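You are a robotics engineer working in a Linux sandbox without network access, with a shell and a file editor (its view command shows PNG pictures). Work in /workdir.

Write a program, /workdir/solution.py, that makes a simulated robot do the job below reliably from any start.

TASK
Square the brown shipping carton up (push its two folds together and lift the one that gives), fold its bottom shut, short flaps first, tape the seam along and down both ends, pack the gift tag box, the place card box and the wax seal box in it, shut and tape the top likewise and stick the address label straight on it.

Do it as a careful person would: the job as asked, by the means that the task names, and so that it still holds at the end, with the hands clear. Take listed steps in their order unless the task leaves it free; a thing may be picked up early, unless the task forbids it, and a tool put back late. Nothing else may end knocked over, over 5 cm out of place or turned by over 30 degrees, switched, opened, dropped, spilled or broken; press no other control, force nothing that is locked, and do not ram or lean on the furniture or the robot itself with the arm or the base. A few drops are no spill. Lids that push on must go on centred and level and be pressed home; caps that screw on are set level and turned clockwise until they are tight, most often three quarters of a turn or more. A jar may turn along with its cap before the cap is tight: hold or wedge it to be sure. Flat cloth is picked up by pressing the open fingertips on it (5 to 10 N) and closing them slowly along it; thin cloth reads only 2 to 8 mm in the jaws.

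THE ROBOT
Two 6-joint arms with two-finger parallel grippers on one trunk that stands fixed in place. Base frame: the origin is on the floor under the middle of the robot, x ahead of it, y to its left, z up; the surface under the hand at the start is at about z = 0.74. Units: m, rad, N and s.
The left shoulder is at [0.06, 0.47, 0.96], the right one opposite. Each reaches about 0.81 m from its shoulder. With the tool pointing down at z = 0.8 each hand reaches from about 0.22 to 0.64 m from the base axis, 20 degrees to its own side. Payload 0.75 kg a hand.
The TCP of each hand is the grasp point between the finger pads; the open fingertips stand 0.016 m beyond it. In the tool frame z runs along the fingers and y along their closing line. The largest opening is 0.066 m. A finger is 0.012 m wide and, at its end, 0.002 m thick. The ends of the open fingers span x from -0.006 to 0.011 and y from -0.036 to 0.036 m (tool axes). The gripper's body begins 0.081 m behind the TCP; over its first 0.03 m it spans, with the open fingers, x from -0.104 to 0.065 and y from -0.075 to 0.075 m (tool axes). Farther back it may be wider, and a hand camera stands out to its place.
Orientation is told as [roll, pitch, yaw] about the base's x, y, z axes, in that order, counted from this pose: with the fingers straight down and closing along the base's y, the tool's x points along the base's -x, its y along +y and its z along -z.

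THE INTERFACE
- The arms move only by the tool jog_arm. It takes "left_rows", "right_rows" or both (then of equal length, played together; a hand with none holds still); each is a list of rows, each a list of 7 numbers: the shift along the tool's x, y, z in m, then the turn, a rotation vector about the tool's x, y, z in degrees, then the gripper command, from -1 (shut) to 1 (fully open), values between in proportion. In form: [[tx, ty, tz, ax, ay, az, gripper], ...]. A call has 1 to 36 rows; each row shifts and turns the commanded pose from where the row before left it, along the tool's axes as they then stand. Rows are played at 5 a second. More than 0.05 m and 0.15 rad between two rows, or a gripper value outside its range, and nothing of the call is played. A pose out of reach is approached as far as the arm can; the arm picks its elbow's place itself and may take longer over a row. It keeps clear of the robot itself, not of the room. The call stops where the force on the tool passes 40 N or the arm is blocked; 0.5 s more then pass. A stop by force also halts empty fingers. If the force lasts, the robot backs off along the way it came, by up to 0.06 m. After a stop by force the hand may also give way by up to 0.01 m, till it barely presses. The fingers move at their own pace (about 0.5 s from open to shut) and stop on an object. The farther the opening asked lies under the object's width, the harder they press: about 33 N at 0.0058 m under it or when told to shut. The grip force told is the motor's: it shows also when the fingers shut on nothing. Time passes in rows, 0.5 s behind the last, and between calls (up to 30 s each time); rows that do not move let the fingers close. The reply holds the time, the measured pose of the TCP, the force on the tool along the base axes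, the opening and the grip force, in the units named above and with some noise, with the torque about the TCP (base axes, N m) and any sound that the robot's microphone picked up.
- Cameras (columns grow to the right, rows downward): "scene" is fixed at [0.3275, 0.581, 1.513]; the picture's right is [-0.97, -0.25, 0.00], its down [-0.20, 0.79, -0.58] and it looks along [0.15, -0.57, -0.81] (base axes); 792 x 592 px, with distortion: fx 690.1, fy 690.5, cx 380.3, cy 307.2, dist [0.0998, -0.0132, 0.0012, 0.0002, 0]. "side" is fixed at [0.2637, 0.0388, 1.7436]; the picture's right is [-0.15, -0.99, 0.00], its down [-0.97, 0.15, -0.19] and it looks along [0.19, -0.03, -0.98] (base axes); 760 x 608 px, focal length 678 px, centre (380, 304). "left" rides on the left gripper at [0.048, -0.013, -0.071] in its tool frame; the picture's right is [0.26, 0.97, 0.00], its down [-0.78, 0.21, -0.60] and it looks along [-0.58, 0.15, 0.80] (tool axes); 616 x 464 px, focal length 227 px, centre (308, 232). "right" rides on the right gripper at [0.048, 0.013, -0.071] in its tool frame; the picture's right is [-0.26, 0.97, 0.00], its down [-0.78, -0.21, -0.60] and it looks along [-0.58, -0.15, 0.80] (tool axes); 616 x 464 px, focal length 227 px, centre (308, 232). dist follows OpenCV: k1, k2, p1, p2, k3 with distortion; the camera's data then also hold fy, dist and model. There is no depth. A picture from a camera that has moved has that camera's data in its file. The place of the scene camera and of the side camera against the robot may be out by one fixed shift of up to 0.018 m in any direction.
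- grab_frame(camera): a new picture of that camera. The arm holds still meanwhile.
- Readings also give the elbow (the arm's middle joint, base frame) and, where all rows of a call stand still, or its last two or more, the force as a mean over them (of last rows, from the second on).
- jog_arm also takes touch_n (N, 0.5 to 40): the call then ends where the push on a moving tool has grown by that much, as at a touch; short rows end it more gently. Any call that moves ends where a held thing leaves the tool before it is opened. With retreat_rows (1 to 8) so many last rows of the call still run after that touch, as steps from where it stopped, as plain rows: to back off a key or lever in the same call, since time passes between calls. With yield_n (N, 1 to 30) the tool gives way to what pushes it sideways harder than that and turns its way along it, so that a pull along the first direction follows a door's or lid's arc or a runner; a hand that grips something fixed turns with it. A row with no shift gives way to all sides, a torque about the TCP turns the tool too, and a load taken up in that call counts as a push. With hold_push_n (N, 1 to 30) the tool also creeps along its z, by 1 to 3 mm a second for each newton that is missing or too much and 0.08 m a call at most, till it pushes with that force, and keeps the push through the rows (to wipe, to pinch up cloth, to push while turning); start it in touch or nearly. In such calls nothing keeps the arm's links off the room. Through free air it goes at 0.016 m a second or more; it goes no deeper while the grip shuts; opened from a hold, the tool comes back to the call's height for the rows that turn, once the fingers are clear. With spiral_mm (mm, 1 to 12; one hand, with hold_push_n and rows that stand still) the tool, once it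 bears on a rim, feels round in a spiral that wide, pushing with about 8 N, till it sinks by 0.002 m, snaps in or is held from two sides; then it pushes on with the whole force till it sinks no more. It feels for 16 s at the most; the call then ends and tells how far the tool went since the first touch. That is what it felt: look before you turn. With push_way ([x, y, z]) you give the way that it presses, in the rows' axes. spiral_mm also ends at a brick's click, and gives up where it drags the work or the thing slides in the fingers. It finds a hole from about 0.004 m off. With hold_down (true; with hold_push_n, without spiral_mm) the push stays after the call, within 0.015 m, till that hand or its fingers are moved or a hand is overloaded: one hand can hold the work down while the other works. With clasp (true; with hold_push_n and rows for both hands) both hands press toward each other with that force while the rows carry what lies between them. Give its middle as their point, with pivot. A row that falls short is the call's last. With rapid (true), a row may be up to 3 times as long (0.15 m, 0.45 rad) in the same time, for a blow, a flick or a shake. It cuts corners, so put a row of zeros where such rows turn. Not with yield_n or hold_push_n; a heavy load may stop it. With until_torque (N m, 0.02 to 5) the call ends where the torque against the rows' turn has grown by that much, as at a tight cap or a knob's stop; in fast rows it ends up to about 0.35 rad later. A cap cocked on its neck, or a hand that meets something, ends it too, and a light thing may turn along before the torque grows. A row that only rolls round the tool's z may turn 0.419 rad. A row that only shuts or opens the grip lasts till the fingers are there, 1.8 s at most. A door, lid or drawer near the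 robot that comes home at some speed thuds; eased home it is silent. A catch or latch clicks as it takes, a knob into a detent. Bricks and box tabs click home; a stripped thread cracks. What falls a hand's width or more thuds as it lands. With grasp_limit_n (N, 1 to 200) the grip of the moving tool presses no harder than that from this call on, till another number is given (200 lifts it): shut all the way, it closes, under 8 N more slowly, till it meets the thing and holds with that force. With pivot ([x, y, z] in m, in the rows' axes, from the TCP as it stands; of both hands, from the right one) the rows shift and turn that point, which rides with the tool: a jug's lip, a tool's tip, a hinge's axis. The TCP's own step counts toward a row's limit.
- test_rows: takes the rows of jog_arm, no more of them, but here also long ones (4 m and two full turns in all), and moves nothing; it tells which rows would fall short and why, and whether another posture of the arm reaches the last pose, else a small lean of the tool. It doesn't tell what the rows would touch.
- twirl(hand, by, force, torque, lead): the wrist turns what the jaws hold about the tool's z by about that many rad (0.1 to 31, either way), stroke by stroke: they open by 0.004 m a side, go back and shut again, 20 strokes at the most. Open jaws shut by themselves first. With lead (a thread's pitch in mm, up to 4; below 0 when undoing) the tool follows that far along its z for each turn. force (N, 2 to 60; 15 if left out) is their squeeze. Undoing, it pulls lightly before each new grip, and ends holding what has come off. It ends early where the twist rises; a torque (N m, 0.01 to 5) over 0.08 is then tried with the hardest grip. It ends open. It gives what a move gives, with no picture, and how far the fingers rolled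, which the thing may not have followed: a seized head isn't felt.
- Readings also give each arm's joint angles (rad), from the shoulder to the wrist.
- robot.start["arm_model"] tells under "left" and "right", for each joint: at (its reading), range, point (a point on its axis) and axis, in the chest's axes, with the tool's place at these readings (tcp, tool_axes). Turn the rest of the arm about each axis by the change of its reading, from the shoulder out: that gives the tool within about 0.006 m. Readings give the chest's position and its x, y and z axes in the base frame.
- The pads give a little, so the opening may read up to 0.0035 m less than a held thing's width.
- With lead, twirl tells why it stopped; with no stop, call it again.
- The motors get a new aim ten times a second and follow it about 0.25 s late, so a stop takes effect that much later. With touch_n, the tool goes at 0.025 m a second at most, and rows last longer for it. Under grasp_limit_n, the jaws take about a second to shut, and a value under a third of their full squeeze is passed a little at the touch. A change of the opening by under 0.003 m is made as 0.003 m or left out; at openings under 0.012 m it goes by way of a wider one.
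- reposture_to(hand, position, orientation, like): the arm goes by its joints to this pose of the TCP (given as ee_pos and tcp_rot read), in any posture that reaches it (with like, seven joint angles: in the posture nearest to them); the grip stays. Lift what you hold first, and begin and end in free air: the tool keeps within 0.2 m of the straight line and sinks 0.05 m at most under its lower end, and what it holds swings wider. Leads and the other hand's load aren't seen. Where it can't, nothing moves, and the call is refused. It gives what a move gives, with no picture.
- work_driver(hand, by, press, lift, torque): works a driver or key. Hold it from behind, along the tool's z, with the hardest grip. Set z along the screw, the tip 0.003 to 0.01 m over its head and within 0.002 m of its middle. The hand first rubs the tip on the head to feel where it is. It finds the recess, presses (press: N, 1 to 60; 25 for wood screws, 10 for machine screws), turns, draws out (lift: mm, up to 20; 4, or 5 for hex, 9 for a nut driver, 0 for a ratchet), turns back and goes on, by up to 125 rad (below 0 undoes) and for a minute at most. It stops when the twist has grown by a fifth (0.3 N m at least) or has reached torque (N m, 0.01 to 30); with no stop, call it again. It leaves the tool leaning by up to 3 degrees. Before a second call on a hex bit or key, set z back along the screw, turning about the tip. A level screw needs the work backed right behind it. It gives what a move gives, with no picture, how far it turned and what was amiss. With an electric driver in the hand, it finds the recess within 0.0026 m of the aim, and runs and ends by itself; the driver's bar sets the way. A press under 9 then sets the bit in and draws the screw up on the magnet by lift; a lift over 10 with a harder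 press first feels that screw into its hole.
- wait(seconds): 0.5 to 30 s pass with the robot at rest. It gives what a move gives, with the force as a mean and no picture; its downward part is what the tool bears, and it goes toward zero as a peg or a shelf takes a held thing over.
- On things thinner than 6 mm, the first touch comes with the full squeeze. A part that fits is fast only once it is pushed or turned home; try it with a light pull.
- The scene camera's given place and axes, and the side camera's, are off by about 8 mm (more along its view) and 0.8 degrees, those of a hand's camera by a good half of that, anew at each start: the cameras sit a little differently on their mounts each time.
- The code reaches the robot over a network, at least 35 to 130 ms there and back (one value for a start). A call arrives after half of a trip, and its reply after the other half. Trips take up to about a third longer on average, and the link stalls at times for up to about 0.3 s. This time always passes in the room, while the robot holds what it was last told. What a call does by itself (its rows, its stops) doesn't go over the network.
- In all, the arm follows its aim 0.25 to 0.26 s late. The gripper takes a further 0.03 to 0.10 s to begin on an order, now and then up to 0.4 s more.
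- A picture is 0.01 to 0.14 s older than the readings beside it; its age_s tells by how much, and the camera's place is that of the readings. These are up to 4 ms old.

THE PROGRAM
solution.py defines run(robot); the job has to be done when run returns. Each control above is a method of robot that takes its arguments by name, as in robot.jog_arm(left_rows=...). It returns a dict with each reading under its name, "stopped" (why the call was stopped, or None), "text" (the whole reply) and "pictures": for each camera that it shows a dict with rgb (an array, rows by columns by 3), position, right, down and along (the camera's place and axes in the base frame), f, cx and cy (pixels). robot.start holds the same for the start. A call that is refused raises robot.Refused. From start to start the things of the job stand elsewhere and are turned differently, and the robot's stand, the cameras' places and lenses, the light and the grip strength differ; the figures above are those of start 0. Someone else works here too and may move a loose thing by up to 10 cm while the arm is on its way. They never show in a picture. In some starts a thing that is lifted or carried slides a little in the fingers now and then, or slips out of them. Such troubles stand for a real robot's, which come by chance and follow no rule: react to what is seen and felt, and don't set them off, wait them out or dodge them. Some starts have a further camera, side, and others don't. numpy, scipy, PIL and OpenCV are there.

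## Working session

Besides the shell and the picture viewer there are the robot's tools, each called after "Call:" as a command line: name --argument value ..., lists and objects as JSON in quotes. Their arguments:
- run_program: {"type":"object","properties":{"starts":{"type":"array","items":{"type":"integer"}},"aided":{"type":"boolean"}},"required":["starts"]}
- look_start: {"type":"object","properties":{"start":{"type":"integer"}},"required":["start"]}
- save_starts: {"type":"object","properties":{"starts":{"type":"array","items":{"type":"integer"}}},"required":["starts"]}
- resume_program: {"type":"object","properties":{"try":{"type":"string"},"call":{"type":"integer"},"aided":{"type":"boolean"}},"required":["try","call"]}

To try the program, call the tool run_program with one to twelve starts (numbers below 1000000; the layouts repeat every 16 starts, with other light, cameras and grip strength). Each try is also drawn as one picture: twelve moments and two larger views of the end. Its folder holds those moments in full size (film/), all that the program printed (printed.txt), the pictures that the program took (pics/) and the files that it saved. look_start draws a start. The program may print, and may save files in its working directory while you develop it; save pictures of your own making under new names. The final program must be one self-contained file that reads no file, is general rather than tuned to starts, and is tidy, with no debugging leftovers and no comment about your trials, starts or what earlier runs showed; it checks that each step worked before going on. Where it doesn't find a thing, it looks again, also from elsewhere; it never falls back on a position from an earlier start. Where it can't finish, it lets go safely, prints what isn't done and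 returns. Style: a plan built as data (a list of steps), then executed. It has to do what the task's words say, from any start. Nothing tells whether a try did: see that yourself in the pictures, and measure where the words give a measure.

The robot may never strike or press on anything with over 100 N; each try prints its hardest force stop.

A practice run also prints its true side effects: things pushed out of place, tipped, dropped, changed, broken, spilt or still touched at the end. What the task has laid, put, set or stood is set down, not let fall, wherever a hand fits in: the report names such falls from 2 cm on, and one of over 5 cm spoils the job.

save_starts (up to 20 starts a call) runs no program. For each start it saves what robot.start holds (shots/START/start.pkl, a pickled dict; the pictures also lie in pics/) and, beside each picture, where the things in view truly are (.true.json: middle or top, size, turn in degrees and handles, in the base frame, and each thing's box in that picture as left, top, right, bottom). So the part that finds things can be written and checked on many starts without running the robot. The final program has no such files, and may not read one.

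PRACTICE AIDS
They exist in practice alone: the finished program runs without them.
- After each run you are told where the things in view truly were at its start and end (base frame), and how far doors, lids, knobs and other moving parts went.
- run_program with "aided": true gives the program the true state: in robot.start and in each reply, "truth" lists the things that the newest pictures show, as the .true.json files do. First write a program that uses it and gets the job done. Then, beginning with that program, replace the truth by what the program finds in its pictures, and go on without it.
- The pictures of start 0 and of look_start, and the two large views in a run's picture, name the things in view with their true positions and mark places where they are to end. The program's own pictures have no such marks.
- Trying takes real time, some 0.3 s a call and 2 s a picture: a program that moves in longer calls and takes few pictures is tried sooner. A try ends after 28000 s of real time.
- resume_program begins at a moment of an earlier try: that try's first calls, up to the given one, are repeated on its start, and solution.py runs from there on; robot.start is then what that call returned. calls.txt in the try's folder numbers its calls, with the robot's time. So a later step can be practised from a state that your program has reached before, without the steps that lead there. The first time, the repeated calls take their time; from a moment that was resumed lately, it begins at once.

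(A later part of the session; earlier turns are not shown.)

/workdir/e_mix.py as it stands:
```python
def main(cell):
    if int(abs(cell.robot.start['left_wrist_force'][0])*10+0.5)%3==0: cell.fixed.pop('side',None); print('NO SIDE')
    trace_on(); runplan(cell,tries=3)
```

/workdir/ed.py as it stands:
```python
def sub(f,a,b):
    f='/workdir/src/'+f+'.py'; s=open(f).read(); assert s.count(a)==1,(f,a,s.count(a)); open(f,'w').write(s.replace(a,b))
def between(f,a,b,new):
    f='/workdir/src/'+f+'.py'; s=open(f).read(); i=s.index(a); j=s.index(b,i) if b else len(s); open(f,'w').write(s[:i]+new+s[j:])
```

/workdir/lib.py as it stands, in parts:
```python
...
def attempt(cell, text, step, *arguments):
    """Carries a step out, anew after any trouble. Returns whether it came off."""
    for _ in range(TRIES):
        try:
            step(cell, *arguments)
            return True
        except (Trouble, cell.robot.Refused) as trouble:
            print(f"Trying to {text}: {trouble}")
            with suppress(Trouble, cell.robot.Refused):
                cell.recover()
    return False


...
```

```bash
cd /workdir; cat src/f_cell.py
```

```text
# ---------------------------------------------------------------- getting about

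FAINT, SEEN, SURE = 0.25, 0.42, 0.68                    # shares of an outline that hint at a thing, show it, and leave no doubt


def slant(toward, degrees):
    """The direction that leans so far from straight down."""
    return np.asarray(toward) * np.sin(rad(degrees)) - EZ * np.cos(rad(degrees))


def outward(arm, point):
    """The level direction from an arm's shoulder to a point."""
    return unit((point - shoulder(arm.hand)) * (1, 1, 0))


def pressing(point, normal, R, finger=0.0):
    """The pose in which the shut fingertips, or the one so far along y, just touch a face at that point."""
    return tips_at(point + normal * (np.abs(normal @ R)[:2] @ (0.005, 0.0015 if finger else 0.003)) - finger * R[:, 1], R)


def backed(pose, by):
    """The pose drawn back along the fingers."""
    return pose + -by * pose.R[:, 2]


def eased(path):
    """The poses without their pushes."""
    return [pose.pushing(np.zeros(3)) for pose in path]


def joint_route(start, end, first, last):
    """A route of the joints on which the arm is raised so far at first and at last. Rows can't take the wrist through its
    straight pose, so the middle leg is a hop over that, or else has no length."""
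    a, b = start - first * np.eye(6)[1], end - last * np.eye(6)[1]
    crossing = a[4] * b[4] < 0
    middle, hop = a + (a[4] / (a[4] - b[4]) if crossing else 0.5) * (b - a), 0.15 * crossing * np.sign(a[4]) * np.eye(6)[4]
    return [start, a, middle + hop, middle - hop, b, end]


GUN_HOLD = tips_at(vec(-0.072, -0.0276, -0.0155), aim(slant(EX, 42), -EX))


def straightened(hold):
    """The hold on the gun with its handle flat between the pads, as it comes to lie once its weight is off them."""
    return Pose(hold.p * (1, 0, 1) + GUN_HOLD.p * EY, rot(rotvec(hold.R @ GUN_HOLD.R.T) * EY) @ GUN_HOLD.R)


class Way:
    """Of several paths of poses for an arm, the one that it follows with the most ease, and its posture at the start."""

    def __init__(self, arm, paths, obstacles=(), enough=0.3, postures=2):
        self.arm, self.path, self.q, self.ease, self.choice = arm, None, None, -np.inf, None
        for k, path in enumerate(paths):
            for q in arm.postures(path[0], arm.aim)[:postures]:
                track = arm.trace(path, q)
                if track is None:
                    continue
                ease = min(enough, *arm.ease(np.array(track))) - 0.003 * np.abs(q - arm.aim).sum() - 0.04 * k / len(paths)
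                if obstacles and ease > self.ease:
                    ease += 20 * min(0, *(clearance(arm_blocks(arm, q), obstacles) - 0.008 for q in track))
                if ease > self.ease:
                    self.path, self.q, self.ease, self.choice = path, q, ease, k


class Cell(Rig):
    """The rig, and what is known of the things on the table."""

    def __init__(self, robot):
        super().__init__(robot)
        self.things, self.homes, self.doubted, self.taped = {}, {}, set(), []

    @property
    def carton(self):
        return self.things["carton"]

    @property
    def edge(self):
        """Where the table begins, a little before the mat."""
        return self.mat[0] - 0.235

    @property
    def table(self):
        return [span((self.edge - 0.02, 1), (-1, 1), (0.5, TABLE))]

    def obstacles(self, *but):
        """The blocks of the robot's body, the leaflet behind the mat and the things that lie about, but for those named."""
        x, y, _ = self.mat
        but += (self.left.carried, self.right.carried)
        blocks = placed(Pose((self.left.error[6:9] + self.right.error[6:9]) / 2), BODY) + [span((x + 0.245, x + 0.5), (y - 0.25, y + 0.25), (0.7, 1.0))]
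        return blocks + [block for name, thing in self.things.items() if name not in but for block in thing.blocks()]

    def travel(self, goals):
        """Goes through free air to joint readings ({arm: q}), with the arms raised on the way as far as is needed."""
        fixed = self.obstacles() + self.table

        def room(qs):
            left, right = (arm_blocks(arm, qs.get(arm, arm.aim)) for arm in (self.left, self.right))
            moving = (left if self.left in goals else []) + (right if self.right in goals else [])
            return min(clearance(moving, fixed), clearance(left, right))

        def least_room(routes):
            return min(room({arm: route[k] + (route[k + 1] - route[k]) * t for arm, route in routes.items()})
                       for k, count in enumerate((3, 6, 1, 6, 3)) for t in (np.arange(count) + 0.5) / count)

        need, tried = min(0.03, room({}), room(goals)) - 0.003, []
        for raised in ((0, 0), (0, 0.2), (0.2, 0), (0.2, 0.2), (0.2, 0.45), (0.45, 0.2), (0.45, 0.45), (0.7, 0.7)):
            routes = {arm: joint_route(arm.aim, q, *raised) for arm, q in goals.items()}
            tried.append((least_room(routes), routes))
            if tried[-1][0] >= need:
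                break
        least, routes = max(tried, key=lambda t: t[0])
        if least < min(0, need) - 0.01:
            raise Trouble("there is no clear way for the arms")
        hopping = [arm for arm, route in routes.items() if route[2][4] != route[3][4]]
        if hopping:
            self.swing({arm: route[1:3] for arm, route in routes.items()})
        for arm in hopping:
            self.sync(arm, routes[arm][3])
        self.swing({arm: route[4:] if hopping else [route[1], route[2], route[4], route[5]] for arm, route in routes.items()})

    def begin(self, *ways):
        """Takes the arms to the start of their ways and on to the second pose, where they settle."""
        if any(way.path is None for way in ways):
            raise Trouble("the work is out of reach")
        self.travel({way.arm: way.q for way in ways})
        self.move({way.arm: way.path[1] for way in ways})
        self.settle(*(way.arm for way in ways))

    def approach(self, name, *ways):
        """Begins the ways to a thing, looks at it once more, and shifts them to where it is now."""
        known = self.things[name]
        self.begin(*ways)
        thing, support = self.spot(self.views(), [known])
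        distance, turn = known.level.gap(thing.level)
        if support >= SEEN:
            self.things[name] = thing
        if support < SEEN or distance > 0.015 or turn > 0.15:
            self.move({way.arm: way.path[0] for way in ways})
            raise Trouble(f"the {name} is not where it was")
        for way in ways:
            way.path = [(thing.level @ known.level.inv() @ pose).pushing(pose.push) for pose in way.path]

    def watch(self, middle, spread=0.0, back=0.25):
        """Takes the hands, clear over everything, to where their cameras see a place, or one to either side of it."""
        goals = {}
        for arm in self.arms.values():
            place, foot = middle + arm.side * spread * EY, shoulder(arm.hand) * (1, 1, 0)
            toward = outward(arm, place)
            out = (place - foot) @ toward - back
            height = TABLE + (0.39 if arm.carried else 0.31)
            pose = tips_at(foot + np.clip(out, 0.24, 0.42) * toward + height * EZ, aim(slant(toward, 24), -toward))
            goals[arm] = arm.postures(pose, vec(0, 0, 0, 0, 1.3, 0))[0] if out < 0.55 else parked(arm)
        self.travel(goals)
        for arm in goals:
            if arm.adrift:
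                self.sync(arm, arm.aim)

    def views(self, *names):
        """New pictures, of all cameras if none is named, in which the arms are marked."""
        solids = corners([(pose, half + 0.003) for arm in self.arms.values() for pose, half in arm_blocks(arm, arm.q)])
        views = [self.look(name) for name in names or (*self.fixed, *SIDE)]
        for view in views:
            view.hide(solids)
        return views

    def screened(self, views, thing):
        """The views with the things marked that stand between their cameras and this one."""
        others = [other for name, other in self.things.items() if name not in (thing.name, "board", self.left.carried, self.right.carried)]
        return [view.behind([solid for other in others if norm(other.x[:2] - view.pose.p[:2]) < norm(thing.x[:2] - view.pose.p[:2])
                             for solid in corners(other.blocks())]) for view in views]

    def spot(self, views, guesses, within=0.13):
        """The best fit of a thing in any of the guessed states, where it was or within that distance, and its support.
        Between states whose outlines fit alike, the colours inside them decide; the first guess is the likeliest."""
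        if guesses[0].name in self.things:
            views = self.screened(views, guesses[0])
        fits = [guess.fitted(views, WIDE) for guess in guesses]
        best = fits[0]
        if fits[1:]:
            best = max(fits, key=lambda fit: fit[1] + 12 * coverage(views, is_carton, corners(fit[0].blocks())) + 0.04 * (fit is fits[0]))
        if best[1] < SURE:
            x, y = guesses[0].x[:2]
            places = table_grid(np.arange(max(x - within, self.edge), min(x + within, self.mat[0] + 0.3), 0.02),
                                np.arange(max(y - within, -0.72), min(y + within, 0.72), 0.02), TABLE).reshape(-1, 3)
            best = max(best, find(views, guesses, places), key=lambda fit: fit[1])
        return best

    def locate(self, *guesses, views=None):
        """Finds a thing in one of the guessed states, looking from several places if need be."""
        name, place, best = guesses[0].name, guesses[0].level.p, (None, 0)
        for lookout in [None] * bool(views) + [(place,), (self.mat, 0.0, 0.45), (self.mat, 0.3), (place, 0.0, 0.12)]:
            if lookout:
                self.watch(*lookout)
                views = self.views()
            best = max(best, self.spot(views, guesses, 1.0), key=lambda fit: fit[1])
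            if best[1] >= SEEN + 0.1:
                break
        if best[1] < SEEN:
            raise Trouble(f"the {name} is not to be seen")
        self.things[name] = best[0]
        self.doubted.discard(name)
        return best[0]

    def known(self, name, *states):
        """A thing as it was last seen. After any trouble it is looked for anew, also in these other states."""
        return self.locate(self.things[name], *states) if name in self.doubted else self.things[name]

    def pinch(self, *arms):
        for arm in arms:
            arm.grip, arm.pinching = -1.0, True
        self.stay(arms, 3)

    def release(self, arms, opening):
        for arm in arms:
            arm.grip, arm.pinching = grip_for(opening), False
            self.carry(arm, None)
        self.stay(arms, 3, grasp_limit_n=200)

    def carry(self, arm, name, hold=Pose()):
        """Notes that an arm holds a thing, or nothing; hold is the pose of the TCP in the thing's frame."""
        kind = KINDS.get(name, NOTHING)
        arm.carried, arm.hold, arm.held = name, hold, placed(hold.inv(), kind.blocks)
        arm.load, arm.point = (kind.mass, hold.inv().p), hold.inv()(ROLLER) if kind is GUN else TIP

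    def show_gun(self):
        """Holds the gun up between the arms, with its side toward the right hand's camera."""
        ahead, side = unit(vec(1, -1, -0.5)), heading(rad(-135))
        gun = Pose((0.44, 0.12, TABLE + 0.375), np.column_stack([ahead, np.cross(side, ahead), side]))
        toward = slant(heading(rad(70)), 65)
        eye = tips_at(gun.p - 0.15 * toward, aim(toward, -EZ))
        self.travel({arm: arm.postures(pose, arm.aim)[0] for arm, pose in ((self.left, gun @ self.left.hold), (self.right, eye))})

    def check_hold(self, arm):
        """Looks how the thing that an arm carries lies in its fingers. The gun may also have pried them apart."""
        name, closing, pried = arm.carried, np.abs(arm.hold.R[:, 1]), arm.carried == "tape gun"
        if pried:
            self.show_gun()
        arm.held, spread = [], np.r_[0.006 - 0.0045 * closing, 0.012 + 0.07 * closing + 0.1 * pried * EZ]
        views, thing, support = self.views(*self.fixed, "right"), Thing(name, arm.pose @ arm.hold.inv()), FAINT
        for turn in (0, 0.25, -0.25):
            guess = Thing(name, arm.pose @ Pose(R=rot(turn * EY)) @ arm.hold.inv())
            thing, support = max((thing, support), guess.fitted(views, WIDE, spread, arm.hold.p), key=lambda fit: fit[1])
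            if support >= SEEN:
                break
        hold = thing.pose.inv() @ arm.pose
        self.carry(arm, name, straightened(hold) if pried else hold)
        if abs(arm.opening - KINDS[name].width) > 0.008:
            raise Trouble(f"the {name} is not in the fingers as it should be")

    def recover(self):
        """After trouble: lets the carton go, notes what has been lost, and draws the hands back from the work."""
        self.doubted = set(self.things)
        for arm in self.arms.values():
            if arm.pinching or (arm.carried and arm.opening < KINDS[arm.carried].width - 0.01):
                self.release([arm], 0.03)
            self.carry(arm, arm.carried, arm.hold)
            arm.push = np.zeros(3)
        for arm in sorted(self.arms.values(), key=lambda arm: not arm.carried):
            if self.things and clearance(arm_blocks(arm, arm.q), self.obstacles() + self.table) < 0.02:
                self.withdraw(arm)

    def withdraw(self, arm):
        """Draws a hand back along its fingers and up; where it can't go that way, the shoulder raises it."""
        back = backed(arm.pose, 0.04) + 0.005 * EZ
        for goal in (back, back + (0.07 * EZ - 0.02 * outward(arm, back.p))):
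            for speed in (0.08, 0.04, 0.02):
                with suppress(Trouble):
                    self.move({arm: goal}, speed)
                    break
            else:
                self.glide({arm: [(arm.aim - 0.12 * np.eye(6)[1], np.zeros(3))]}, 0.05)


def survey(cell):
    """Finds all the things. The board lies under the boxes, turned as they are."""
    views = cell.views(*cell.fixed)
    cell.watch(cell.mat, 0.25)
    views += cell.views(*SIDE)
    for name in ("tape gun", "label feeder", *BOXES):
        cell.locate(Thing(name).at(np.r_[cell.mat[:2], 0]), views=views)
    cell.locate(Carton("lying", np.r_[cell.mat[:2], -SQUARE, rad(2)]), views=views)
    boxes = np.array([cell.things[name].x for name in BOXES])
    cell.things["board"] = Thing("board").at(np.r_[boxes[:, :2].mean(0), np.angle(np.exp(4j * boxes[:, 2]).sum()) / 4])
```

```bash
cd /workdir; python3 - <<'E'
from ed import *
sub('y_plan',"except (Trouble, cell.robot.Refused) as trouble:","except (Trouble, ValueError, cell.robot.Refused) as trouble:")
sub('y_plan',"with suppress(Trouble, cell.robot.Refused):","with suppress(Trouble, ValueError, cell.robot.Refused):")
E
./mk e_mix.py; rm -rf bak/src_097; cp -r src bak/src_097
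```

```text
(no output)
```

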